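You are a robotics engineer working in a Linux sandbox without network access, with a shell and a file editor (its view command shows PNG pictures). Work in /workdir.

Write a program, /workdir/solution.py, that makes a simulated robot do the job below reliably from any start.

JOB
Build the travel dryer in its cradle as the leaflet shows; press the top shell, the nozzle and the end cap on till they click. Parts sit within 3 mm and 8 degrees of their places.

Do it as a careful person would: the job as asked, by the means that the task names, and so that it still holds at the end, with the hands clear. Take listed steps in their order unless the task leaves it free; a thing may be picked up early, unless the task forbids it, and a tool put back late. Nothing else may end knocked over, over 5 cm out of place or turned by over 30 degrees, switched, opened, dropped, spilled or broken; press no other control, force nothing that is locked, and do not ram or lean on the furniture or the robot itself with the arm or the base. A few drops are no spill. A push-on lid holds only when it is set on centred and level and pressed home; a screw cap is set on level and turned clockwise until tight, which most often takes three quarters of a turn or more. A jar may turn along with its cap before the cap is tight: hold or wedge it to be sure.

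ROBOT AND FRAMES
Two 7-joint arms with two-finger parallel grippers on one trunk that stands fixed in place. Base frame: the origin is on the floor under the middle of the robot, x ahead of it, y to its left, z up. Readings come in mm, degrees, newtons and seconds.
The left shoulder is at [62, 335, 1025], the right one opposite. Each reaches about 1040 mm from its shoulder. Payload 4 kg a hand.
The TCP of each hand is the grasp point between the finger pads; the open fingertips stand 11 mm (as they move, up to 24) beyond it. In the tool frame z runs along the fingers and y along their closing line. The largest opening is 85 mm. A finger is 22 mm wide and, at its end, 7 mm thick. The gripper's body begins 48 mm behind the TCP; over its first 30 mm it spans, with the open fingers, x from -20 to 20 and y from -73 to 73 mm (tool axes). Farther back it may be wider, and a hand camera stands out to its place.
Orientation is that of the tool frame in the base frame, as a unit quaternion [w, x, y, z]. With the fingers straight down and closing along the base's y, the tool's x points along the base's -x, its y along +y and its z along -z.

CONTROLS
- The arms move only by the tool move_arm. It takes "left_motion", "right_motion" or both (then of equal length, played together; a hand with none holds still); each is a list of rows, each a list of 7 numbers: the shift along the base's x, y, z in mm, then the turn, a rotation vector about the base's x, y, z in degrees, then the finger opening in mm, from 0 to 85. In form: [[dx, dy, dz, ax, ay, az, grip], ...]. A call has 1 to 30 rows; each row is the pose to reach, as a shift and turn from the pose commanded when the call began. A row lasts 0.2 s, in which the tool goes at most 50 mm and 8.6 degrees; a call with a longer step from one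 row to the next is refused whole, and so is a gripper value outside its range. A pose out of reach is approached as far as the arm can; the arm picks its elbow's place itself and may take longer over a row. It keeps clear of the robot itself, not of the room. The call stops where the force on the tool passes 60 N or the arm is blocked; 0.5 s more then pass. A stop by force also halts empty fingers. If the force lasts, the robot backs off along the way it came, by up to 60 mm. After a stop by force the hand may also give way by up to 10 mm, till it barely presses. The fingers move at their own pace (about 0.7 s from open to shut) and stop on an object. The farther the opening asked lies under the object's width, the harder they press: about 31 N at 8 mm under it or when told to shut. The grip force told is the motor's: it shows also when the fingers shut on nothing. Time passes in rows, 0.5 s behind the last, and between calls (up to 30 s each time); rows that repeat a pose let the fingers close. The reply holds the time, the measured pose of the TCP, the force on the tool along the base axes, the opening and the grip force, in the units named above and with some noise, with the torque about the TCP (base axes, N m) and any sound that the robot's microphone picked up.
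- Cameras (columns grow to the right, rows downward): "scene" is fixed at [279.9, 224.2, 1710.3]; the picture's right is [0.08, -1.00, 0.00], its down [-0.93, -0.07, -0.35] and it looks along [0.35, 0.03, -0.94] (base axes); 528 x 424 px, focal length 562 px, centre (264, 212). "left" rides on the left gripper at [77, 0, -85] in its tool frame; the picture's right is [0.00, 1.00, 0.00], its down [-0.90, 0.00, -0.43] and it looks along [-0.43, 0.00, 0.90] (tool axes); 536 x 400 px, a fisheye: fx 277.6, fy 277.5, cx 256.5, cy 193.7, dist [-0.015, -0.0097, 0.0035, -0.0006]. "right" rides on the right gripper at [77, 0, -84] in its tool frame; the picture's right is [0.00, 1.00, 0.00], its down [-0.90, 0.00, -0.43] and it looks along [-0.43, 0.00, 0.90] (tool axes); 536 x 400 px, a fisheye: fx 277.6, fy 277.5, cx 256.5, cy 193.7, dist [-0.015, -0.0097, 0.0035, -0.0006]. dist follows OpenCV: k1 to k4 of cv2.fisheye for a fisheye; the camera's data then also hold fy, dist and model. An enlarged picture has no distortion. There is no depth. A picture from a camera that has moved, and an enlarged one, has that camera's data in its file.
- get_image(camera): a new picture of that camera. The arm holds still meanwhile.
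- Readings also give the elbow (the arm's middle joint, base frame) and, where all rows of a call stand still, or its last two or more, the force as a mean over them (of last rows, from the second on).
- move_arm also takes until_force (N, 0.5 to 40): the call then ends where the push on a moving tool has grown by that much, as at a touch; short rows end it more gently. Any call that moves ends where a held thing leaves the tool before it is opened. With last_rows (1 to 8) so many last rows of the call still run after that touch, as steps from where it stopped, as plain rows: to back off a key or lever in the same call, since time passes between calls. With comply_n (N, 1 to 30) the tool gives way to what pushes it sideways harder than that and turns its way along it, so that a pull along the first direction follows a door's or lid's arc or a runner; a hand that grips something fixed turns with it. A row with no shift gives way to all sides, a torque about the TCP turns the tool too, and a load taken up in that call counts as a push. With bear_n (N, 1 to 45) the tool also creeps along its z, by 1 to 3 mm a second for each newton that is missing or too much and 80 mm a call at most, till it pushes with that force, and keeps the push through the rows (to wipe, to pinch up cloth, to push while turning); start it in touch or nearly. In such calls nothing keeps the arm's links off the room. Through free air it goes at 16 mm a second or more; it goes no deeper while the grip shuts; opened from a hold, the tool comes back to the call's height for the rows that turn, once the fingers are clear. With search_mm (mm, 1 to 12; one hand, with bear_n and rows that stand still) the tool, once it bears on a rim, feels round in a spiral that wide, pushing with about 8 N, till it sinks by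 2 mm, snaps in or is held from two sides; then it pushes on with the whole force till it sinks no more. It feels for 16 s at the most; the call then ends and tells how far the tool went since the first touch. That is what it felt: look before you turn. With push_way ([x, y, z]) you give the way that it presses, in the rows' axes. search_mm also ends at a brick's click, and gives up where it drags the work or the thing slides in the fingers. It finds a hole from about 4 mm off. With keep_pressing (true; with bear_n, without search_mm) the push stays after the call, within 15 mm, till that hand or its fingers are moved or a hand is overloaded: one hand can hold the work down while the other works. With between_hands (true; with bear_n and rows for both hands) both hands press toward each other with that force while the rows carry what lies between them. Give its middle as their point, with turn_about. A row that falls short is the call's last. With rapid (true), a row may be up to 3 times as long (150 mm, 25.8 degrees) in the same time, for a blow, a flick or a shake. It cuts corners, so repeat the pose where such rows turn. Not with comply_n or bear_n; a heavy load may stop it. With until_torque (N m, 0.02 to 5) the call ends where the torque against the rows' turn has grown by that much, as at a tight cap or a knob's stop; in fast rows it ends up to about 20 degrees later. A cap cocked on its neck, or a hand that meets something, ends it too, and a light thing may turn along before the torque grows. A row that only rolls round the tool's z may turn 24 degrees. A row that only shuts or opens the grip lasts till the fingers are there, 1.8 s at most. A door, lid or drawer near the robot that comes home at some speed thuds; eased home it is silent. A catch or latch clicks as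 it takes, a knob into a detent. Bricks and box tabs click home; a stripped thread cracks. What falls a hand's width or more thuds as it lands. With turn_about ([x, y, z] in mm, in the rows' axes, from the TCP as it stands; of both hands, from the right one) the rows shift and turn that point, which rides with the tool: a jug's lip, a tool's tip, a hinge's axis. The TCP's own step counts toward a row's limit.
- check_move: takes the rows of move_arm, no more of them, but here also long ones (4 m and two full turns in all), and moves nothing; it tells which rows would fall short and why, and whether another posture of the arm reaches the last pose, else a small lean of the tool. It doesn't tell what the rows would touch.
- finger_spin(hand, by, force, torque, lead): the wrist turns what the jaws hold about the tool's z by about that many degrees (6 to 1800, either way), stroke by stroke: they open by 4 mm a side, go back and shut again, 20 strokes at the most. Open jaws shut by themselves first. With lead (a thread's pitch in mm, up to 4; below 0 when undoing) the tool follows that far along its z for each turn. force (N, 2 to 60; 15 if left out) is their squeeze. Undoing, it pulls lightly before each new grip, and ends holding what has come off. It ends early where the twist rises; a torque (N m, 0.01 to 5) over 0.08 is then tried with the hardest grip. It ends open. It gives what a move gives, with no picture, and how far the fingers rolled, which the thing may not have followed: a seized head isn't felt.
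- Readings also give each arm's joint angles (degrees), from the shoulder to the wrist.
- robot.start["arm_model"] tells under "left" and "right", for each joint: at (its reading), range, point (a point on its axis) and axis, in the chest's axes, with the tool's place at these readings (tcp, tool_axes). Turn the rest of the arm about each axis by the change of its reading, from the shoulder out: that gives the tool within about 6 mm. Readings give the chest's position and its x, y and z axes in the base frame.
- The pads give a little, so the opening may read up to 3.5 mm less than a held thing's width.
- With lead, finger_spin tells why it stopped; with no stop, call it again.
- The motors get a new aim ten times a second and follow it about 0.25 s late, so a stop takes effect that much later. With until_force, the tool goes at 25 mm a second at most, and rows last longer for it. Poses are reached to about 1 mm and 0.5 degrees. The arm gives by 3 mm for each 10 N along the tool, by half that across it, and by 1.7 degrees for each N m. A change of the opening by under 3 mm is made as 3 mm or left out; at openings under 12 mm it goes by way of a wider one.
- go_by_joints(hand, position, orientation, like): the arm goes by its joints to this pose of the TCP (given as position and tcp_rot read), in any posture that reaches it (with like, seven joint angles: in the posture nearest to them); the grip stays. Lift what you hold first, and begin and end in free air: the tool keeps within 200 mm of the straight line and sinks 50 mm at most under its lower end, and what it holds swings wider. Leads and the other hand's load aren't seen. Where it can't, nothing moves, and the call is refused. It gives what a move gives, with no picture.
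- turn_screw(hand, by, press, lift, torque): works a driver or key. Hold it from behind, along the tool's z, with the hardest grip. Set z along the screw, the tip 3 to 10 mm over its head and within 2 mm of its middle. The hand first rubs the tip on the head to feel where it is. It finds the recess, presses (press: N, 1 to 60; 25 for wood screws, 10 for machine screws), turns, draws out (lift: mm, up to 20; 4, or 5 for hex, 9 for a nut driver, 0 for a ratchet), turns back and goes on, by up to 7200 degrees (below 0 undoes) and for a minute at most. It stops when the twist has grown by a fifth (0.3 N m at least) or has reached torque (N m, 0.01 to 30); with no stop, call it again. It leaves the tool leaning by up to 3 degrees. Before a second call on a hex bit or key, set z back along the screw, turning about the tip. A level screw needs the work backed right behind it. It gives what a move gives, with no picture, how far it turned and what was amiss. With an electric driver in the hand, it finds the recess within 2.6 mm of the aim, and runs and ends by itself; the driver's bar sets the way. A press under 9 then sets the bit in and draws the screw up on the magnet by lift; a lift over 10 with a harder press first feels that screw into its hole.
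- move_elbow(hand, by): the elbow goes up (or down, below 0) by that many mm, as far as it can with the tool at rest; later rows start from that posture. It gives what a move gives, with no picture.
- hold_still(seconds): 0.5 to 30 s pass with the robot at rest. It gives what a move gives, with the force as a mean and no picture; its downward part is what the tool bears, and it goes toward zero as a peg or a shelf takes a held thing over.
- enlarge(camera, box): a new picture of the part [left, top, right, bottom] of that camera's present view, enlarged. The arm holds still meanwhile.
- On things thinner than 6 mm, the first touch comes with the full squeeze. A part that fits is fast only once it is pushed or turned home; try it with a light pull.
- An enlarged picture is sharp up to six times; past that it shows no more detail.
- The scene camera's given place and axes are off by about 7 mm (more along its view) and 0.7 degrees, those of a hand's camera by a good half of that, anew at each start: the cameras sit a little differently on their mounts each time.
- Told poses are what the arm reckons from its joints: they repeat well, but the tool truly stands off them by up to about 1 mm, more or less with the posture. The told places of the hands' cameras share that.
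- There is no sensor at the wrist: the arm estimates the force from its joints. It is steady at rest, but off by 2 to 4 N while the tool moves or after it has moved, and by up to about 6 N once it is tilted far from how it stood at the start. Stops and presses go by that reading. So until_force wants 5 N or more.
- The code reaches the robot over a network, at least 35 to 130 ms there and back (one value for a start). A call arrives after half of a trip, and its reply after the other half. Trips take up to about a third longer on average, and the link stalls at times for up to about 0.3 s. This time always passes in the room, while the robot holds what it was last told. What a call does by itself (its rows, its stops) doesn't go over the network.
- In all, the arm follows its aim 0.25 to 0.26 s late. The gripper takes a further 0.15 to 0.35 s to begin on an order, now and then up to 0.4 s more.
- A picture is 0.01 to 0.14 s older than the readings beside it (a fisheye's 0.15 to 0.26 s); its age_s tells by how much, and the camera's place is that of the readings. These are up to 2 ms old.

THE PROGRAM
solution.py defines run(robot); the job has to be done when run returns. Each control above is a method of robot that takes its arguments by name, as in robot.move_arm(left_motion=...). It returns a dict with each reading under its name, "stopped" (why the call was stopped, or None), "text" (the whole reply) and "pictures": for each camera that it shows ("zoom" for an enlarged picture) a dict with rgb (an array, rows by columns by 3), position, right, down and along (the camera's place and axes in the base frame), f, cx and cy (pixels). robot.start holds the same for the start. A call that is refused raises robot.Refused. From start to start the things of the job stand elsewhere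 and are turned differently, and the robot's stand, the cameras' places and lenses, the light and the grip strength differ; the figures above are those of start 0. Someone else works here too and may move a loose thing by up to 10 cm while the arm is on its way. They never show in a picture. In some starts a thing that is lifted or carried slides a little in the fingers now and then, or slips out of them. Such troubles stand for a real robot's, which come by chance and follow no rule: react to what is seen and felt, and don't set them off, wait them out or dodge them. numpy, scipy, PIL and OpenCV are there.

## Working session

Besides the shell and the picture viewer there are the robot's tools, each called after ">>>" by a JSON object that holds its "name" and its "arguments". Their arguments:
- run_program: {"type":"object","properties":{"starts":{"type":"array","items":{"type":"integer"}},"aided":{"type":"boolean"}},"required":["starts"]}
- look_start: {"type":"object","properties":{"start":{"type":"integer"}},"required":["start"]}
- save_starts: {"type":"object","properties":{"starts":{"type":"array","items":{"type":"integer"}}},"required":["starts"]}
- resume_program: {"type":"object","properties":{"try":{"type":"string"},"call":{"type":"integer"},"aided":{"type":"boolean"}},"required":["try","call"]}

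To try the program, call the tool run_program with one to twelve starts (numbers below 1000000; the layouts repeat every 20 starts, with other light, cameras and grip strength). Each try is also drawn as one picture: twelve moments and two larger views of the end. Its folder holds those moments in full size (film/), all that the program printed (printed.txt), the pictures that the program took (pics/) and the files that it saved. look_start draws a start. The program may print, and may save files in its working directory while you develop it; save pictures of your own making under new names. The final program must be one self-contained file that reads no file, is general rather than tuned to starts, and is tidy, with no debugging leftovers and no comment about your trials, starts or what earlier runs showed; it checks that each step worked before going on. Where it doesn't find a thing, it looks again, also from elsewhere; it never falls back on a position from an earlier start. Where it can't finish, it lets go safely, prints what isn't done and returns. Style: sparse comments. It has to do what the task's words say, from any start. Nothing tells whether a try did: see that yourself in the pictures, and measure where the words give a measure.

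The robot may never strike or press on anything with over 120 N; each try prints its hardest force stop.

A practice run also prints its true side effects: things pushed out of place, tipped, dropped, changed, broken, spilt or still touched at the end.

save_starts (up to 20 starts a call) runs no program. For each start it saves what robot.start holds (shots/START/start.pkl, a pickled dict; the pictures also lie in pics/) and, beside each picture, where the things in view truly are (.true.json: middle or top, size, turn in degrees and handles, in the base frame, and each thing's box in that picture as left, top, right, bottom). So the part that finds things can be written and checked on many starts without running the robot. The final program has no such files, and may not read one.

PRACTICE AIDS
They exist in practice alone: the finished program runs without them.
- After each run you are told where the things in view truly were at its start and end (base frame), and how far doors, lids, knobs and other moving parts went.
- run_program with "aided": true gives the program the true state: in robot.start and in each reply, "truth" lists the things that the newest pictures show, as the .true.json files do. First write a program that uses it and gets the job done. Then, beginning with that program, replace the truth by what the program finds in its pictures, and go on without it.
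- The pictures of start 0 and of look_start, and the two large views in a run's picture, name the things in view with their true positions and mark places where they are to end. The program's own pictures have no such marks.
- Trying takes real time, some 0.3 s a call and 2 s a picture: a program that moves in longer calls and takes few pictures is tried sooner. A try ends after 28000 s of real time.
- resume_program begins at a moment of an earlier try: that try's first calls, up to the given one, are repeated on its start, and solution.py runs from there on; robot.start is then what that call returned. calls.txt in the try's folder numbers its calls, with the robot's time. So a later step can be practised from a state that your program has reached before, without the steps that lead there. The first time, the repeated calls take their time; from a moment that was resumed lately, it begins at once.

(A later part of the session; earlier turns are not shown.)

```bash
cd /workdir && sed -n 128,310p src/e_job.py
```

```text
        sides.sort(key=hiddenness)
        return [self.arm.look(aim, distance, 15 + 1.1 * within, *side) for side in sorted(sides[:2])]

    def trust(self, part, T):
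        """Favours the pose in which the part was last known, unless the hand has gone for it there in vain."""
        tries = sum(other is part and norm(at(T, part.middle) - place) < 10 for other, place in self.attempts)
        return 0.85 ** tries if tries or part not in self.poses or not part.same(T, self.poses[part], 5, 12) else 1.3

    def examine(self, part, place, within=25):
        """Looks closely for the part, in whatever way it lies. Returns the surest sighting."""
        within += 0.4 * part.size
        views, supports = self.look_round(part, place, within), self.things(part, hollow=True)
        found = sightings(views, part, lambda p: norm(p[:2] - place[:2]) < within, self.things(part), part.downs)[:2]
        # A pose that needs no support but the table is preferred to one that fits about as well.
        free = [pinpoint(views, part, seen.pose, self.things(part)) for seen in found]
        if max((seen.sure for seen in found + free), default=0) < 0.65:
            free += tumbled(views, part, place, within, supports)
        found += [Sighting(0.87 * sure, part, T) for sure, _, T in free if supported(part, T, supports)]
        found = [seen for seen in found if part.big or not pierced(part, seen.pose, self.things(part, BOTTOM))]
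        if part in self.poses and norm((self.seat(part)[:3, 3] - place)[:2]) < within:
            others = self.things(part, *INNARDS * part.big)
            found += [pinpoint(views, part, self.seat(part), others, reach) for reach in (2, 0)]
        found = [Sighting(sure * self.trust(part, T), part, T) for sure, _, T in found]
        found.sort(key=lambda seen: -seen.sure)
        note(part, 'examine', place, [s.sure for s in found[:4]], found[0].pose if found else None, truth_of(part)) #D
        return found[0] if found else Sighting(0.0, part, None)

    def likely_places(self, part, near):
        """Places to examine for a lost part, each with how far round it to look and how much a find there counts."""
        def promising(leads, least):
            return [(at(T, part.middle), 25, 1) for sure, other, T in leads if other is part and sure > least][:3]

        if near is not None:
            view = self.arm.look(np.array([*near[:2], TABLE]), 190, 170)
            leads = sightings([view], part, self.on_table, self.things(part), part.downs)
            note(part, 'leads', [s.sure for s in leads[:4]], [s.pose[:2, 3] for s in leads[:4]], truth_of(part)) #D
            yield from promising(leads, 0.5)[:2]
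            changed = self.turned_up(part)
            note(part, 'changes', changed[:4]) #D
            yield from ((place, 25, 1 + plain) for plain, place in changed[:3] if plain > 0.15)
            if norm((near - self.shell[:3, 3])[:2]) < 200:
                yield at(self.shell, [-40, 0, 0]), 95, 1
                yield from ((at(self.shell, [-45, y, -40]), 60, 1) for y in (24, 4))
            yield from promising(leads, 0.3)
        for heading in 0, 75, -75:
            self.survey(heading, True)
            self.poses.pop(part, None)
            note(part, 'leads', [(s.sure, s.pose[:2, 3]) for s in self.leads if s.part is part][:4]) #D
            yield from promising(self.leads, 0.3)
            yield at(self.shell, [-40, heading / 2, 0]), 95, 1

    def search(self, part, near):
        """Finds a part that isn't where it was thought to be."""
        self.poses.pop(part, None)
        tried, found = [], []
        for place, within, weight in self.likely_places(part, near):
            if any(norm((place - other)[:2]) < 15 and weight < counted + 0.1 for other, counted in tried):
                continue
            tried.append((place, weight))
            try:
                seen = self.examine(part, place, within)
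                if within > 25 and seen.sure > 0.25:
                    seen = self.examine(part, at(seen.pose, part.middle))
            except Mishap:
                continue
            if seen.sure and norm(at(seen.pose, part.middle) - place) < 5 + 0.5 * part.size:
                seen = seen._replace(sure=seen.sure * weight)
            found.append(seen)
            best = max(found, key=lambda seen: seen.sure)
            if best.sure > max(0.42, 0.57 - 0.03 * len(found)):
                self.remember(part, best.pose)
                return
        raise LookupError(f'the {part.name} is nowhere to be seen')

    def locate(self, part):
        """Measures the part's pose from two sides, or searches for it if it is gone."""
        place = at(self.poses[part], part.middle)
        seen = self.examine(part, place)
        if seen.sure > (0.35 if seen.sure and self.trust(part, seen.pose) > 1 else 0.5):
            self.remember(part, seen.pose)
        else:
            self.search(part, place)

    def sits(self, part, view):
        """Whether the part sits in its place; if this view leaves a doubt, it is looked at from two sides."""
        seat, others = self.seat(part), self.things(part, *INNARDS * part.big)
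        freedom = [1.5, 1.5, 0.3 + 2 * part.big, 2, 2, 2]
        # A wide fit alone may take a neighbour's edge for the part's own.
        fits = [fit(part.shape, seat, [view], freedom, reach, others) for reach in (2, 0.7)]
        good, T = max(((rate(view, part, T, others, share)[0], T) for T, share in fits), key=lambda found: found[0])
        note(part, 'sits', good, (inv(seat) @ T)[:3, 3], rotvec(inv(seat) @ T), truth_of(part)) #D
        self.poses[part] = T
        if good < 0.4 or not self.seated(part, 2.5 + 3 * part.big, 6):
            self.poses[part] = seat
            self.locate(part)
        # Nothing can lie below its seat, so such a reading only shows that heights are hard to see.
        if part.same(lifted(self.poses[part], seat[2, 3]), seat, 3.5 + 4 * part.big, 12):
            self.poses[part] = seat
        return self.seated(part)

    def spots(self, part):
        """Free places on the mat, well within reach, the nearest to the part first."""
        places = at(self.shell, corners(range(-170, 60, 15), range(-240, 230, 15), [TABLE - self.shell[2, 3]]))
        places = places[norm((places - SHOULDER)[:, :2]) < 690]
        ring = np.array([R @ X * r for R in map(rot, np.outer(range(0, 360, 30), Z)) for r in (0.3, 0.6)]) * part.size
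        points = places[:, None] + ring
        mat = np.max([view.sample(view.stuff['mat'], points) * view.inside(view.project(points))
                      for view in self.views], 0)
        free = places[part.big | ((mat > 0.5).mean(1) > 0.95)]
        free = [p for p in free if clearance(np.vstack([p + ring + z * Z for z in (8, 35)]), self.obstacles(part)) > 8]
        free.sort(key=lambda p: norm(p - self.poses[part][:3, 3]))
        return free[:24:2] + free[24::7]


# ---------------------------------------------------------------- the job

# Offsets at which a part is offered to its place till it goes in, and at which an end piece is offered to the barrel.
OFFSETS = [(0, 0), (-1, 0), (0, 1.2), (0, -1.2), (1, 0), (-1.2, 1.2), (-1.2, -1.2), (1.2, 1.2), (1.2, -1.2),
           (-2.2, 0), (0, 2.4), (0, -2.4), (2.2, 0)]
END_OFFSETS = [(0, 0), (0, 1.3), (0, -1.3), (1.3, 0), (-1.3, 0), (1.2, 1.8), (-1.2, 1.8), (1.2, -1.8), (-1.2, -1.8)]
CLICKING = [TOP, NOZZLE, CAP]


class Job:
    def __init__(self, robot):
        self.arm = Arm(robot)
        self.bench = Bench(self.arm)
        self.done, self.doubtful, self.jammed, self.rechecks = [], False, False, 0
        self.taken_from, self.last_seen, self.plans, self.missed = None, {}, {}, []

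    def misses(self, plan):
        """How often the fingers have failed in much the same grasp."""
        hand = plan.start @ plan.grasp.hand
        return sum(norm((hand - U)[:3, 3]) < 10 and min(abs(np.diag(inv(U) @ hand))) > 0.92 for U in self.missed)

    def plan(self, part):
        """How to take the part: to its seat if that can be done, else to a better place or side."""
        bench, arm = self.bench, self.arm
        T, seat, things = bench.poses[part], bench.seat(part), bench.obstacles(part)
        direct = seating_plans(part, T, seat, things) if bench.laid_out(part) else []
        direct.sort(key=lambda found: found[0] + 5 * self.misses(found[1])
                    + abs(stance(found[1].start @ found[1].grasp.hand)[3] - arm.stance[3]) / 300)

        def candidates():
            yield from (plan for _, plan in direct[:4])
            if part is TOP and part in self.plans and bench.seated(part, 20, 20):
                # It goes back the way it came, held well above the seam, so that what is under it can be seen to.
                yield Plan(self.plans[part].grasp, lifted(T, seat[2, 3] + 2), self.plans[part].start)
            if not part.racked or part in bench.homes:
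                yield from moving_plans(part, T, seat, things, bench.spots(part), bench.homes.get(part))

        for plan in itertools.islice((plan for plan in candidates() if self.misses(plan) < 2), 12):
            take, put = (U @ plan.grasp.hand for U in (plan.start, seat if plan.end is None else plan.end))
            if arm.can_follow([backed(take, STANDOFF), take, shifted(take, 50 * Z), shifted(put, 40 * Z), put]):
                note(part, 'take', stance(take), 'put', stance(put), plan.grasp.width, plan.end is None) #D
                return plan
        return None

    def approach(self, part, located):
        """Brings the open hand over the part, and sees that it is still there. Returns the plan, if there is one."""
        bench, arm = self.bench, self.arm
        plan = self.plan(part)
        for _ in range(3):
            if plan is not None:
                arm.grip = min(85, plan.grasp.width + PLAY)
                arm.travel(backed(plan.start @ plan.grasp.hand, STANDOFF))
            if plan is None or (located and not bench.laid_out(part)) or not bench.glance(part):
                if located:
                    break
                bench.locate(part)
                located = True
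            plan = self.plan(part)
            if plan is not None:
                left = inv(arm.tcp) @ backed(plan.start @ plan.grasp.hand, STANDOFF)
                if norm(left[:3, 3]) < 25 and norm(rotvec(left)) < 25:
                    break
        return plan

    def drag(self, part):
        """Draws a part that can't be gripped where it lies into the open."""
        bench, arm = self.bench, self.arm
        for hand, shift in itertools.islice(drag_plans(part, bench.poses[part], bench.obstacles(part)), 6):
            if arm.can_follow([backed(hand, 40), hand, shifted(hand, shift)]):
```

```bash
cd /workdir && cat sheet.py; grep -n "CAP\b" src/a_geometry.py src/b_vision.py src/d_plan.py | cut -c1-220; grep -n "rack" src/a_geometry.py src/d_plan.py | cut -c1-200; python3 sheet.py 073_start644:76..99
```

```text
import sys,glob,cv2,numpy as np,os
def tile(f,s=400):
    im=cv2.resize(cv2.imread(f),(s,s),interpolation=cv2.INTER_AREA); cv2.putText(im,f.split('/')[1][4:]+' '+os.path.basename(f)[:-9],(4,16),0,0.5,(0,255,255),1); return im
def sheet(fs,cols=4,s=400,out='v/sheet.png'):
    t=[tile(f,s) for f in fs]
    while len(t)%cols: t.append(t[0]*0)
    cv2.imwrite(out,np.vstack([np.hstack(t[i:i+cols]) for i in range(0,len(t),cols)]))
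def zooms(run): return sorted(glob.glob(f'runs/{run}/pics/*_zoom.png'),key=lambda f:int(os.path.basename(f).split('_')[0]))
if __name__=='__main__':
    fs=[]
    for a in sys.argv[1:]:
        run,ks=a.split(':'); z=zooms(run)
        for k in ks.split(','):
            if '..' in k: i,j=map(int,k.split('..')); fs+=z[i:j or None]
            else: fs.append(z[int(k)])
    sheet(fs,4 if len(fs)<13 else 6,400 if len(fs)<13 else 270)
src/a_geometry.py:292:CAP = Part('end cap', [turned([(-11, 28.5), (8.7, 28.5), (11, 26.2)], 'black'),
src/a_geometry.py:297:PARTS = INNARDS + [TOP, NOZZLE, CAP]
src/d_plan.py:70:        if part in (NOZZLE, CAP) and held.hand[1, 0] * part.seat[1] < 0 or not in_reach(shifted(hand, 45 * Z)):
src/a_geometry.py:203:    rack: tuple = ()            # what a round part stands in: boxes as half width, y range and height
src/a_geometry.py:207:    def racked(self):
src/a_geometry.py:208:        return bool(self.rack)
src/a_geometry.py:211:    def rack_shape(self):
src/a_geometry.py:213:        return [Solid(corners((-x, x), ys, (table, table + height)), edged=False) for x, ys, height in self.rack]
src/d_plan.py:97:def in_rack(part, down):
src/d_plan.py:98:    return part.racked and abs(down[1]) < 0.5
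src/d_plan.py:102:    """A pose of the part on this side; a round one on its rim stands in its rack."""
src/d_plan.py:103:    if not in_rack(part, down):
src/d_plan.py:111:    downs = [down for down in once(R @ d for R in part.alike for d in part.downs) if not in_rack(part, down)]
src/d_plan.py:112:    downs += [R @ -Z for R in rolls(15)] * part.racked
src/d_plan.py:140:        return strain(U, held, things) < 8 + 9 * part.racked
src/d_plan.py:144:        if in_rack(part, down):
src/d_plan.py:158:                    and (not in_rack(part, side) or any(fits(end, held, things) for end in ends(tuple(side))))):
src/d_plan.py:165:        foreign = [thing for thing in things if not (in_rack(part, down) and thing[1] is home)]
src/d_plan.py:168:        margin = 0 if in_rack(part, down) else 8
src/d_plan.py:173:                       if cost < 1.5 + 9 * part.racked]
src/d_plan.py:180:            tried[down] += not in_rack(part, down)
```

```bash
cd /workdir && cat src/d_plan.py
```

```text
# ---------------------------------------------------------------- planning

PLAY = 8            # how much wider than a part the fingers come down round it
STANDOFF = 65       # how far short of a grasp the hand stops for a last look

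# The hand's pose in the part's frame, and the width between its pads.
Grasp = namedtuple('Grasp', 'hand width')
# The part's pose at the start and the end; it has no end if it is to be seated.
Plan = namedtuple('Plan', 'grasp start end')


@cache
def hand_points(opening):
    points = []
    for box in gripper(opening):
        spacing = 5 + max(0, -max(box[2])) / 5
        grid = corners(*(np.linspace(a, b, int(abs(b - a) / spacing) + 2) for a, b in box))
        points.append(grid[(grid[:, :, None] == np.array(box)).any((1, 2))])
    return np.vstack(points)


def grasp(line, way, width, middle, depth, side=0):
    x = np.cross(line, way)
    return Grasp(pose(middle + way * (depth - fingertip(width)) + side * x, np.column_stack([x, line, way])), width)


def open_hand(T, held, back=0):
    return at(backed(T @ held.hand, back), hand_points(min(85, round(held.width) + PLAY)))


def over_table(T, held):
    return open_hand(T, held)[:, 2].min() > TABLE + 0.5


def leeway(T, held, things, most=4):
    """How near the hand comes to these things on its way into this grasp of a part at T."""
    return min(clearance(open_hand(T, held, back), things, most) for back in (0, 20, 45))


def pinches(T, held, things):
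    """Whether the fingers would shut on one of these things as well."""
    return clearance(at(T @ held.hand, hand_points(round(held.width) - 2)), things) < -0.5


def strain(T, held, things):
    """How awkward it is for the hand to come to this grasp of a part at T; infinite if it can't."""
    hand = T @ held.hand
    path = hand, backed(hand, STANDOFF), shifted(hand, 60 * Z)
    if hand[2, 2] > -0.45 or not over_table(T, held) or not all(map(in_reach, path)):
        return np.inf
    room, numbers = leeway(T, held, things), stance(hand)
    return np.inf if room < 0.3 else 4 - room + norm(numbers[4:]) / 10 + abs(numbers[3] - outward(hand)) / 200


@cache
def seating_grasps(part):
    return [grasp(sign * line, rot(line * pitch) @ -Z, width, middle, part.depth - abs(pitch) / 6)
            for line, width, middle in part.jaws if line @ part.jaws[0][0] > 0.999
            for sign in (1, -1) for pitch in (0, 6, -6)]


def seating_plans(part, T, seat, things):
    """Grasps in which the part can go from T straight to its seat, each with its cost."""
    found = []
    for held in seating_grasps(part):
        hand = seat @ held.hand
        # An end piece is held with the camera on its far side, from where the shell is seen too.
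        if part in (NOZZLE, CAP) and held.hand[1, 0] * part.seat[1] < 0 or not in_reach(shifted(hand, 45 * Z)):
            continue
        for R in part.alike:
            start = T @ pose(R=R)
            if start[2, 2] > 0.75 and (cost := strain(start, held, [*things, (part.shape, T)])) < np.inf:
                off_centre = abs(held.hand[0, 3] - part.jaws[0][2][0]) * part.big
                found.append((cost + norm(stance(hand)[4:]) / 10 + off_centre / 20, Plan(held, start, None)))
    return found


def once(vectors):
    return list({tuple(v.round(2) + 0.0): v for v in vectors}.values())


@cache
def all_grips(part):
    """Every closing line and way in, with the width, the middle and the rank of that way to hold it."""
    grips = {}
    for rank, (line, width, middle) in enumerate(part.jaws):
        first = unit(np.cross(line, Y if abs(line[1]) < 0.9 else X))
        for R, sign in itertools.product(part.alike, (1, -1)):
            grips.setdefault(tuple((sign * R @ line).round(2) + 0.0), [
                (sign * R @ line, R @ rot(line * angle) @ first, width, R @ middle, min(rank, 2))
                for angle in np.arange(0, 360, 7.5)])
    return sum(grips.values(), [])


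def in_rack(part, down):
    return part.racked and abs(down[1]) < 0.5


def lying(part, down, home):
    """A pose of the part on this side; a round one on its rim stands in its rack."""
    if not in_rack(part, down):
        return part.resting(down, 0, O)
    return pose(home[:3, 3], rot(Z * yaw_of(home)) @ rot(Y * np.degrees(np.arctan2(down[0], -down[2]))))


def turnings(part, T, home):
    """Grasps in which the part can be put down on some side, those that help the most first."""
    proper = np.array([R @ -Z for R in part.alike])
    downs = [down for down in once(R @ d for R in part.alike for d in part.downs) if not in_rack(part, down)]
    downs += [R @ -Z for R in rolls(15)] * part.racked
    sides = [(down, lying(part, down, home), np.degrees(np.arccos(min(1, (proper @ down).max())))) for down in downs]
    offsets = np.array([(6, 0), (6, 5), (6, -5), *itertools.product((3, 0.7, -1.5), (0, 7, -7)), (0.7, 10), (0.7, -10)])
    cover = np.minimum(offsets[:, 0], 11 - abs(offsets[:, 1]))
    found = []
    for line, way, width, middle, rank in all_grips(part):
        if T[2, :3] @ way > -0.45:
            continue
        across = np.cross(line, way)
        tips = middle + offsets @ [way, across]

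        def tip_heights(U):
            return at(U, tips)[:, 2] - 11 * abs(U[2, :3] @ across) - (width / 2 + 7) * abs(U[2, :3] @ line) - TABLE

        for down, end, amiss in sides:
            if way @ down < 0.45 or abs(line @ down) > 0.51:
                continue
            lean = 2 + T[2, :3] @ way - way @ down + abs(line @ down) + abs(T[2, :3] @ line)
            for k in np.nonzero(np.minimum(tip_heights(T), tip_heights(end)) > 0.8)[0]:
                cost = amiss / 5 + 4 * lean + rank / 2 - min(cover[k], 5) / 2 + abs(offsets[k, 1]) / 20
                found.append((cost, (line, way, width, middle, *offsets[k]), down, amiss))
    for _, grip, down, amiss in sorted(found, key=lambda entry: entry[0]):
        yield grasp(*grip), down, amiss


def moving_plans(part, T, seat, things, spots, home):
    """Ways to put the part down where and how it is better to get at."""
    def fits(U, held, things):
        return strain(U, held, things) < 8 + 9 * part.racked

    @cache
    def ends(down):
        if in_rack(part, down):
            poses = [lying(part, down, home @ pose(R=rot(Z * yaw))) for yaw in (0, 180) if not (yaw and part is NOZZLE)]
        else:
            poses = [part.resting(np.array(down), yaw, spot) for spot in spots for yaw in range(0, 360, 30)]
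        return sorted(poses, key=lambda end: norm(end[:2, 3] - T[:2, 3]) + norm(rotvec(end @ inv(T))) / 2)

    @cache
    def sequels(down, amiss):
        """Grasps that would turn it further from this side, and in which it can be put down again."""
        start, found = lying(part, np.array(down), home), []
        for held, side, left in turnings(part, start, home):
            if (len(found) < 6 and left < amiss - 1
                    and over_table(start, held) and over_table(lying(part, side, home), held)
                    and leeway(start, held, [(part.shape, start)]) > 0.3
                    and (not in_rack(part, side) or any(fits(end, held, things) for end in ends(tuple(side))))):
                found.append(held)
        return found

    @cache
    def leads_on(down, k, amiss):
        end = ends(down)[k]
        foreign = [thing for thing in things if not (in_rack(part, down) and thing[1] is home)]
        if clearance(at(end, part.cloud), foreign) < 2:
            return False
        margin = 0 if in_rack(part, down) else 8
        if amiss > 1:
            options = [(end, held) for held in sequels(down, amiss)]
        else:
            options = [(plan.start, plan.grasp) for cost, plan in seating_plans(part, end, seat, things)
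                       if cost < 1.5 + 9 * part.racked]
        return any(fits(U, held, things) and leeway(U, held, things, 9) > margin for U, held in options)

    tried = Counter()
    for held, down, amiss in turnings(part, T, home):
        down = tuple(down)
        if tried[down] < 15 and strain(T, held, [*things, (part.shape, T)]) < np.inf and not pinches(T, held, things):
            tried[down] += not in_rack(part, down)
            for k, end in enumerate(ends(down)):
                if fits(end, held, []) and leads_on(down, k, amiss) and fits(end, held, things):
                    yield Plan(held, T, end)
                    break


def drag_plans(part, T, things):
    """Hand poses with the closed fingertips on the part, each with a shift that draws it to where it has more room."""
    cloud, middle = at(T, part.cloud), at(T, part.middle)

    def gain(shift):
        return clearance(cloud + shift, things, 30) - max(0, norm((middle + shift - SHOULDER)[:2]) - 660) / 3

    ways, room = [rot(Z * angle) @ X for angle in range(0, 360, 20)], min(0, clearance(cloud, things)) - 1
    leans = [O] + [rot(Z * angle) @ X * lean for lean in (15, 30, 45, 60) for angle in range(0, 360, 45)]
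    ways = [way for way in ways if all(clearance(cloud + mm * way, things) > room for mm in (8, 16, 24, 32, 40))]
    for way in sorted(ways, key=lambda way: -gain(40 * way)):
        ahead = ((cloud - middle) @ way).max()
        for lean, share, heading in itertools.product(leans, (0, 0.6), (0, 45, -45, 90, -90, 135, -135)):
            line = middle + share * ahead * way + np.outer(np.arange(-30, 60, 0.5), Z)
            inside = np.min([solid.distance(at(inv(T), line)) for solid in part.shape], 0) < 2
            if not inside.any():
                continue
            hand = backed(hand_pose(np.r_[line[inside][-1] - 2 * Z, heading, lean]), fingertip(0))
            path = [hand, backed(hand, 15), backed(hand, 40), shifted(hand, 20 * way), shifted(hand, 40 * way)]
            if all(in_reach(U) and clearance(at(U, hand_points(0)), things) > 1 for U in path):
                yield hand, 40 * way
                break


def carrying_height(start, end, points, things):
    """The lowest height of the TCP at which these points of the tool frame pass clear from start to end."""
    lowest = max(start[2, 3] + 15, end[2, 3])
    for height in lowest + np.arange(0, 150, 8):
        a, b = stance(lifted(start, height)), stance(lifted(end, height))
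        clouds = (at(T, points) for T in [hand_pose(a), *between(a, b, 15, 8)])
        if all(cloud[:, 2].min() > TABLE + 14 and clearance(cloud, things, 7) >= 7 for cloud in clouds):
            return height
    return lowest + 80
```

View /workdir/v/sheet.png

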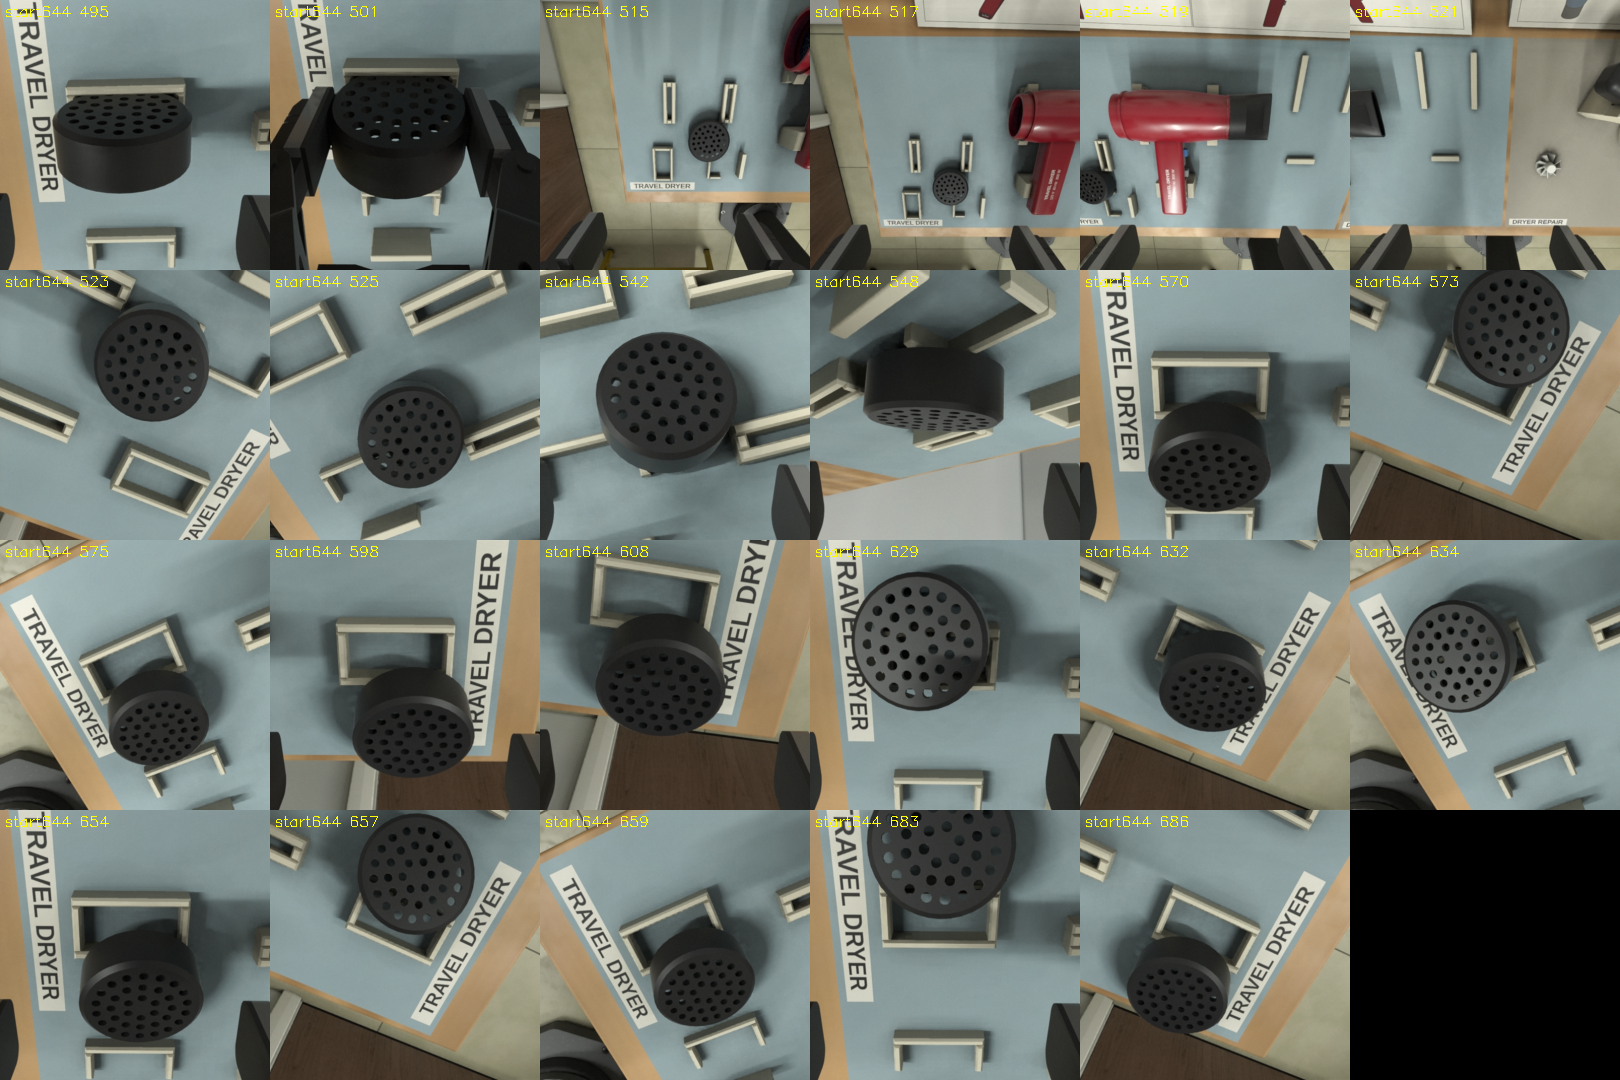

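```bash
cd /workdir && sed -n 190,300p src/a_geometry.py
```

```text
    return turns + [R @ rot(Z * 180) for R in turns]


@dataclass(eq=False)
class Part:
    """A part in its own frame, which lies along the shell's axes when the part is seated."""
    name: str
    shape: list
    seat: tuple                 # in the shell's frame
    jaws: list                  # ways to hold it: closing line, width, middle; the first is the one for seating
    depth: float                # how far the fingertips then pass that middle
    alike: list                 # turns that leave it the same
    downs: list                 # sides it can lie on, the proper one first
    rack: tuple = ()            # what a round part stands in: boxes as half width, y range and height
    raised: float = 0.0         # how far over the table it rests

    @property
    def racked(self):
        return bool(self.rack)

    @cached_property
    def rack_shape(self):
        table = self.points[:, 2].min()
        return [Solid(corners((-x, x), ys, (table, table + height)), edged=False) for x, ys, height in self.rack]

    @cached_property
    def points(self):
        return np.vstack([solid.points for solid in self.shape])

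    @cached_property
    def cloud(self):
        points = np.vstack([self.points] + [solid.edges[:, 0] for solid in self.shape])
        return points[::len(points) // 400 + 1]

    @cached_property
    def size(self):
        return np.ptp(self.points, axis=0).max()

    @cached_property
    def big(self):
        return bool(self.size > 100)

    @cached_property
    def middle(self):
        solids = [solid for solid in self.shape if solid.stuff == self.shape[0].stuff]
        return np.average([solid.points.mean(0) for solid in solids], 0, [solid.volume for solid in solids])

    @cached_property
    def attitudes(self):
        """Ways in which it may be turned after a fall."""
        if self.big:
            tilts = [O] + [rot(Z * a) @ X * 18 for a in range(0, 360, 60)]
            return [rot(tilt) @ rot(Z * yaw) for tilt in tilts for yaw in range(0, 360, 10)]
        return Rotation.random(max(120, 2000 // len(self.alike)), random_state=1).as_matrix()

    def resting(self, down, yaw, place):
        """Its pose on this side with its middle over a place."""
        R = rot(Z * yaw) @ rot(X * 180 if down[2] > 0.99 else swing(down, -Z))
        return pose([*(place - R @ self.middle)[:2], TABLE + self.raised - (self.points @ R[2]).min()], R)

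    def spin(self, down):
        """How many of the turns about this direction leave it the same."""
        return sum(R @ down @ down > 0.999 for R in self.alike)

    def upright(self, T):
        return max((T[:3, :3] @ R)[2, 2] for R in self.alike) > 0.98

    def nearest(self, T, to):
        """Of the poses that come to the same as T, the one nearest to another."""
        turn = T[:3, :3].T @ to[:3, :3]
        return T @ pose(R=max(self.alike, key=lambda R: np.vdot(R, turn)))

    def same(self, T, U, mm, degrees):
        return norm(T[:3, 3] - U[:3, 3]) < mm and norm(rotvec(inv(self.nearest(T, U)) @ U)) < degrees


O = np.zeros(3)
SAME = [np.eye(3)]
BOTTOM = Part('bottom shell', half_shell(-1), O, [], 0, SAME, [-Z], raised=15.4)
SCREEN = Part('intake screen', disc(23.5, 'blue'), (0, 54.4, 0), [(Y, 5, O), (X, 47, O)], -7,
              flipped(rolls(15)), [-Z, Y], [(25.5, (-8.5, 8.5), 9)])
GRILLE = Part('mouth grille', disc(21, 'steel'), (0, -52.5, 0), [(Y, 5, O), (X, 42, O)], -7,
              flipped(rolls(15)), [-Z, Y], [(24, (-8.5, 8.5), 9)])
HEATER = Part('heater', [turned([(-12, 18), (12, 18)], 'coil', edged=False), octagon(-22, -12, 'cream'),
                         octagon(12, 22, 'cream')],
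              (0, -20.7, 0), [(X, 40, O), (Y, 44, O)], -1, flipped(rolls(45)), [-Z, Y])
MOTOR = Part('fan motor', [octagon(-11, 11, 'black'), turned([(16, 17), (27.5, 17)], 'white', edged=False),
                           turned([(-11.2, 12), (11.2, 12)], 'silver', edged=False)],
             (0, 18, 0), [(X, 40, O), (Y, 38.5, 8.2 * Y)], -1, rolls(45), [-Z, Y, -Y])
SWITCH = Part('switch block', [block(34, 20, 21, 'white'), block(10, 12, 9, 'silver', -16 * Y)],
              (-72, 14, -0.9), [(X, 34, O), (Y, 32, -6 * Y), (Z, 21, O)], -1, rolls(180), [-Z, X, Y])
BUTTON = Part('cold shot button', [block(13, 20, 21, 'blue'), block(10, 12, 9, 'blue', -16 * Y)],
              (-43, 14, -0.9), [(Y, 32, -6 * Y), (X, 13, O), (Z, 21, O)], -1, rolls(180), [-Z, X, Y])
ARROW = Solid([[x, y, z] for x, y in ((-5.6, 0), (4.4, -5.9), (4.4, 5.9)) for z in (10.55, 10.65)], 'white')
INLET = Part('cord inlet', [block(16, 24, 21, 'black'), ARROW],
             (-125.3, 14, -0.9), [(Y, 24, O), (X, 16, O), (Z, 21, O)], -2, SAME, [-Z, X, -X, Y, -Y, Z])
CAPACITOR = Part('capacitor', [block(12, 22, 21, 'yellow')], (-101, 14, -0.9), [(Y, 22, O), (X, 12, O), (Z, 21, O)], -2,
                 flipped(rolls(180)), [-Z, X, Y])
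TOP = Part('top shell', half_shell(1), O, [(Y, 36, np.array([x, 14, 0])) for x in (-52, -76, -100)], -3,
           SAME, [-Z], raised=6.0)
NOZZLE = Part('nozzle', nozzle(), (0, -70.5, 0), [(R @ X, 52, -4 * Y) for R in rolls(15, 180)], 6,
              rolls(180), [R @ -Z for R in rolls(22.5, 180)] + [Y], [(24.5, (-7, 16), 8), (21, (-39, -33), 17)])
CAP = Part('end cap', [turned([(-11, 28.5), (8.7, 28.5), (11, 26.2)], 'black'),
                       turned([(11, 20), (11.2, 20)], 'holes', edged=False),
                       turned([(-11.2, 20), (-11, 20)], 'hollow', edged=False)],
           (0, 73.5, 0), [(X, 57, 3 * Y)], 6, rolls(15), [-Z, Y, -Y], [(27, (-15.5, 15.5), 9)])
INNARDS = [SCREEN, GRILLE, HEATER, MOTOR, SWITCH, BUTTON, INLET, CAPACITOR]
PARTS = INNARDS + [TOP, NOZZLE, CAP]

# In the shell's frame: the bottom shell as a hollow trough, the cradle, and the room that other things take up.
TROUGH = [Solid(rings([(-73.7, 23), (-60, 26), (-8.8, 29.9), (60, 29.9), (73.7, 25.5), (-73.7, 21), (73.7, 21)],
```

```bash
cd /workdir && cat x6.py | head -30; grep -n "^def fit" -A48 src/b_vision.py; grep -n "^def pinpoint" -A16 src/b_vision.py; grep -n "^def rate" -A25 src/b_vision.py; grep -n "RACKS" src/*.py; grep -n "class View" -A25 src/b_vision.py; head -12 runs/073_start644/log.txt | cut -c1-150
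```

```text
def run(robot):
    job=Job(Counting(robot)); bench=job.bench; arm=job.arm
    arm.park_other(); arm.straighten(); bench.find_shell()
    aim=at(bench.shell,[-45,0,0])
    for h in (-90,90): arm.look(aim,125,115,h)
    for h in (90,0,-90):
        arm.look(at(bench.shell,[-10,0,0]),60,95,h)
    arm.look(aim,110,115,-65); arm.look(aim,110,115,65)
    arm.look(at(bench.shell,[-55,-40,-46]),220,175,0)
    _print(np.round(bench.shell[:3,3],2), STATE['truth'].get('bottom shell'))
174:def fit(shape, T, views, freedom, reach=3.0, others=(), axes=np.eye(3)):
175-    """Moves a shape onto its edges in the views. freedom: how far it may shift along and turn about the axes.
176-    Returns the pose and the share of its edges that were met."""
177-    prior = np.maximum(freedom, 1e-3) ** -2.0
178-    total, share = np.zeros(6), 0.0
179-    for scale in np.r_[np.geomspace(reach, min(reach, 0.4), 6), 0.3, 0.3]:
180-        rows = []
181-        for view in views:
182-            edges = p, _, across, trust, _ = view.edges(shape, T, others)
183-            if len(p) >= 5:
184-                offset, clear, pixel = view.nearest_edges(edges, scale)
185-                weight = clear * trust * min(1, 50 / len(p)) / max(0.2, 0.5 * pixel, 0.3 * scale) ** 2
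186-                met = clear * np.exp(-0.5 * (offset / max(0.5, pixel)) ** 2)
187-                rows.append(np.column_stack([across @ axes, np.radians(np.cross(p - T[:3, 3], across)) @ axes,
188-                                             offset, weight, met, trust]))
189-        if not rows:
190-            return T, 0.0
191-        rows = np.vstack(rows)
192-        A, (offset, weight, met, trust) = rows[:, :6], rows[:, 6:].T
193-        share, change = np.average(met, weights=trust), np.zeros(6)
194-        for _ in range(4):
195-            robust = weight / (1 + ((offset - A @ change) / scale) ** 2)
196-            change = np.linalg.solve(A.T @ (A * robust[:, None]) + np.diag(prior),
197-                                     A.T @ (offset * robust) - prior * total)
198-        total += change
199-        T = pose(T[:3, 3] + axes @ change[:3], rot(axes @ change[3:6]) @ T[:3, :3])
200-    return T, share
201-
202-
203-def calibrate(view):
204-    """Corrects the camera's mount so that the finger pads are seen where they are. Returns the share of edges met."""
205-    pads, freedom, axes = pad_faces(view.opening), [8, 8, 8, 0.5, 0.5, 0.5], view.camera[:3, :3]
206-    starts = [pose(axes @ shift) @ view.tcp for shift in corners((-4, 0, 4), (-4, 4), (-7, 0, 7))]
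207-    seen, _ = max((fit(pads, T, [view], freedom, 3, None, axes) for T in starts), key=lambda found: found[1])
208-    seen, share = fit(pads, seen, [view], freedom, 1, None, axes)
209-    view.lens.mount = inv(view.told) @ view.tcp @ inv(seen) @ view.camera
210-    return share
211-
212-
213-def likeness(view, shape, T, others=(), shifts=np.zeros((1, 2))):
214-    """How well the colours in the picture suit the shape, for each shift of it in pixels."""
215-    means = []
216-    for stuff, points in view.spots(shape, T, others):
217-        pixels = view.project(points)
218-        pixels = pixels[view.inside(pixels)]
219-        if len(pixels):
220-            where = (shifts[:, None] + pixels).astype(np.float32)
221-            means.append(0.1 + 0.9 * cv2.remap(view.stuff[stuff], where, None, cv2.INTER_LINEAR).mean(1))
222-    return np.exp(np.log(means).mean(0)) if means else np.zeros(len(shifts))
351:def pinpoint(views, part, T, others, reach=2.0):
352-    """Fits a part that is free to lie in any way."""
353-    for scale in 1 + reach * (1 + part.big), 1.0:
354-        T, _ = fit(part.shape, T, views, [4, 4, 4, 8, 8, 8], scale, others)
355-    good, shown = np.transpose([rate(view, part, T, others, fit(part.shape, T, [view], np.zeros(6), 0.4, others)[1])
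356-                                for view in views])
357-    return Sighting(good @ shown / max(shown.sum(), 0.35 * len(views)), part, T)
358-
359-
360-def tumbled(views, part, place, within, others):
361-    """Where the part may have come to lie, in any way and on or against anything."""
362-    steps = 4.0 * np.arange(-8, 9) if part.big else 2.0 * np.arange(-4, 5)
363-    offsets, found = corners(steps, steps, steps[abs(steps) < 13]), []
364-    seeds = [seed for seed in lumps(views, part, place, within) if part.big or clearance(seed[None], others) > -2]
365-    for seed in [place, *seeds[:3]]:
366-        poses = [pose(seed - R @ part.middle, R) for R in part.attitudes]
367-        found += [pinpoint(views, part, T, others) for T in distinct(part, guesses(views, part, poses, offsets), 8)]
293:def rate(view, part, T, others, share):
294-    """How well the picture bears out the part at T (0 to 1), and how much of it the picture shows."""
295-    seen = len(view.edges(part.shape, T, others).place) / max(len(view.edges(part.shape, T, None).place), 1)
296-    whole = view.inside(view.project(at(T, part.points))).mean()
297-    return share * likeness(view, part.shape, T, [(view.hand, view.tcp), *others])[0], seen * whole ** 2
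298-
299-
300-def settle(view, part, T, others, reach=2.0):
301-    """Fits a part that rests about at T. Returns its pose, how well that fits, and how much of it shows."""
302-    freedom, axes = [5, 5, 0, 0, 0, 8], np.eye(3)
303-    if part.big:
304-        freedom = [8, 8, 4, 4, 4, 5] if part is TOP else [8, 8, 0, 0, 0, 5]
305-        T, _ = fit(part.shape, T, [view], freedom, 3 * reach, others)
306-    elif part.racked and abs(T[2, 1]) < 0.5:
307-        others, axes = [*others, RACKS], rot(Z * yaw_of(T))
308-        freedom = [5, 5, 0.2, 1, 10 if part is NOZZLE else 0, 8]
309-    T, share = fit(part.shape, T, [view], freedom, reach, others, axes)
310-    if part is TOP:
311-        # One view tells little of the distance; it lies on the table or on its low rails.
312-        height, sight = at(T, part.points)[:, 2].min() - TABLE, (T - view.camera)[:3, 3]
313-        T = shifted(T, sight * (np.clip(height, 0, part.raised) - height) / sight[2])
314-    return T, *rate(view, part, T, others, share)
315-
316-
317-Sighting = namedtuple('Sighting', 'sure part pose')
318-
src/b_vision.py:290:RACKS = [Solid(corners((0, 2000), (-2000, 2000), (TABLE - 5, TABLE + 8.5)), edged=False)], np.eye(4)
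src/b_vision.py:307:        others, axes = [*others, RACKS], rot(Z * yaw_of(T))
src/e_job.py:338:                           bench.things(part) + [RACKS] * part.racked, arm.tcp[:3, :3])
32:class View:
33-    """An enlarged picture of the hand camera."""
34-
35-    def __init__(self, picture, tcp, opening, lens):
36-        self.rgb = cv2.GaussianBlur(picture['rgb'].astype(np.float32), (0, 0), 0.7)
37-        self.tone = np.sqrt(self.rgb)
38-        self.f, self.centre = picture['f'], np.array([picture['cx'], picture['cy']]) - 0.5
39-        self.told = pose(tcp[:3, 3], np.stack([picture[k] for k in ('right', 'down', 'along')], 1))
40-        self.tcp, self.opening, self.lens, self.slants = tcp, opening, lens, {}
41-        self.hand = [Solid(corners(*box), edged=False) for box in gripper(opening)[:1] + gripper(opening)[3:]]
42-
43-    @property
44-    def camera(self):
45-        return self.told @ self.lens.mount
46-
47-    @cached_property
48-    def colours(self):
49-        r, g, b = cv2.split(np.log(cv2.GaussianBlur(self.rgb, (0, 0), 1.0) / self.lens.mat.astype(np.float32) + 0.08))
50-        return cv2.merge([(r + g + b) / 3, r - g, b - g])
51-
52-    @cached_property
53-    def stuff(self):
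54-        """For each material, how well each pixel's colour fits it against the best-fitting one (0 to 1)."""
55-        def odds(mean, spread):
56-            return (1 + (((self.colours - np.float32(mean)) / np.float32(spread)) ** 2).sum(2) / 5) ** -4
57-
0s c0 p0 will drop [end cap intake screen]
0s c2 p0 joints [-4.7 21.0 -5.0 78.0 2.0 81.0 -0.60] [0.23 0.23 -0.11 0.00]
18s c6 p2 shell 0.66 0.85 T[743.7 343.7 785.3][0.00 -0.00 0.00]
24s c12 p5 capacitor survey 0.80 T[615.5 119.3 750.5][-0.00 -0.00 103.7]
24s c12 p5 nozzle survey 0.79 T[598.3 475.0 765.9][0.49 3.5 -0.34]
24s c12 p5 heater survey 0.77 T[781.6 482.8 760.0][-0.00 0.00 -0.78]
24s c12 p5 top shell survey 0.76 T[784.8 149.0 747.5][0.13 -0.65 0.23]
24s c12 p5 cord inlet survey 0.75 T[562.0 314.9 750.5][-0.00 -0.00 107.4]
24s c12 p5 intake screen survey 0.73 T[684.0 550.3 763.5][-1.1 -0.00 -1.5]
24s c12 p5 end cap survey 0.69 T[597.2 561.2 768.5][0.54 -0.08 -2.0]
24s c12 p5 cold shot button survey 0.67 T[685.0 261.9 750.5][0.00 0.00 -4.3]
24s c12 p5 switch block survey 0.63 T[851.1 54.4 750.5][0.00 0.00 89.6]
```

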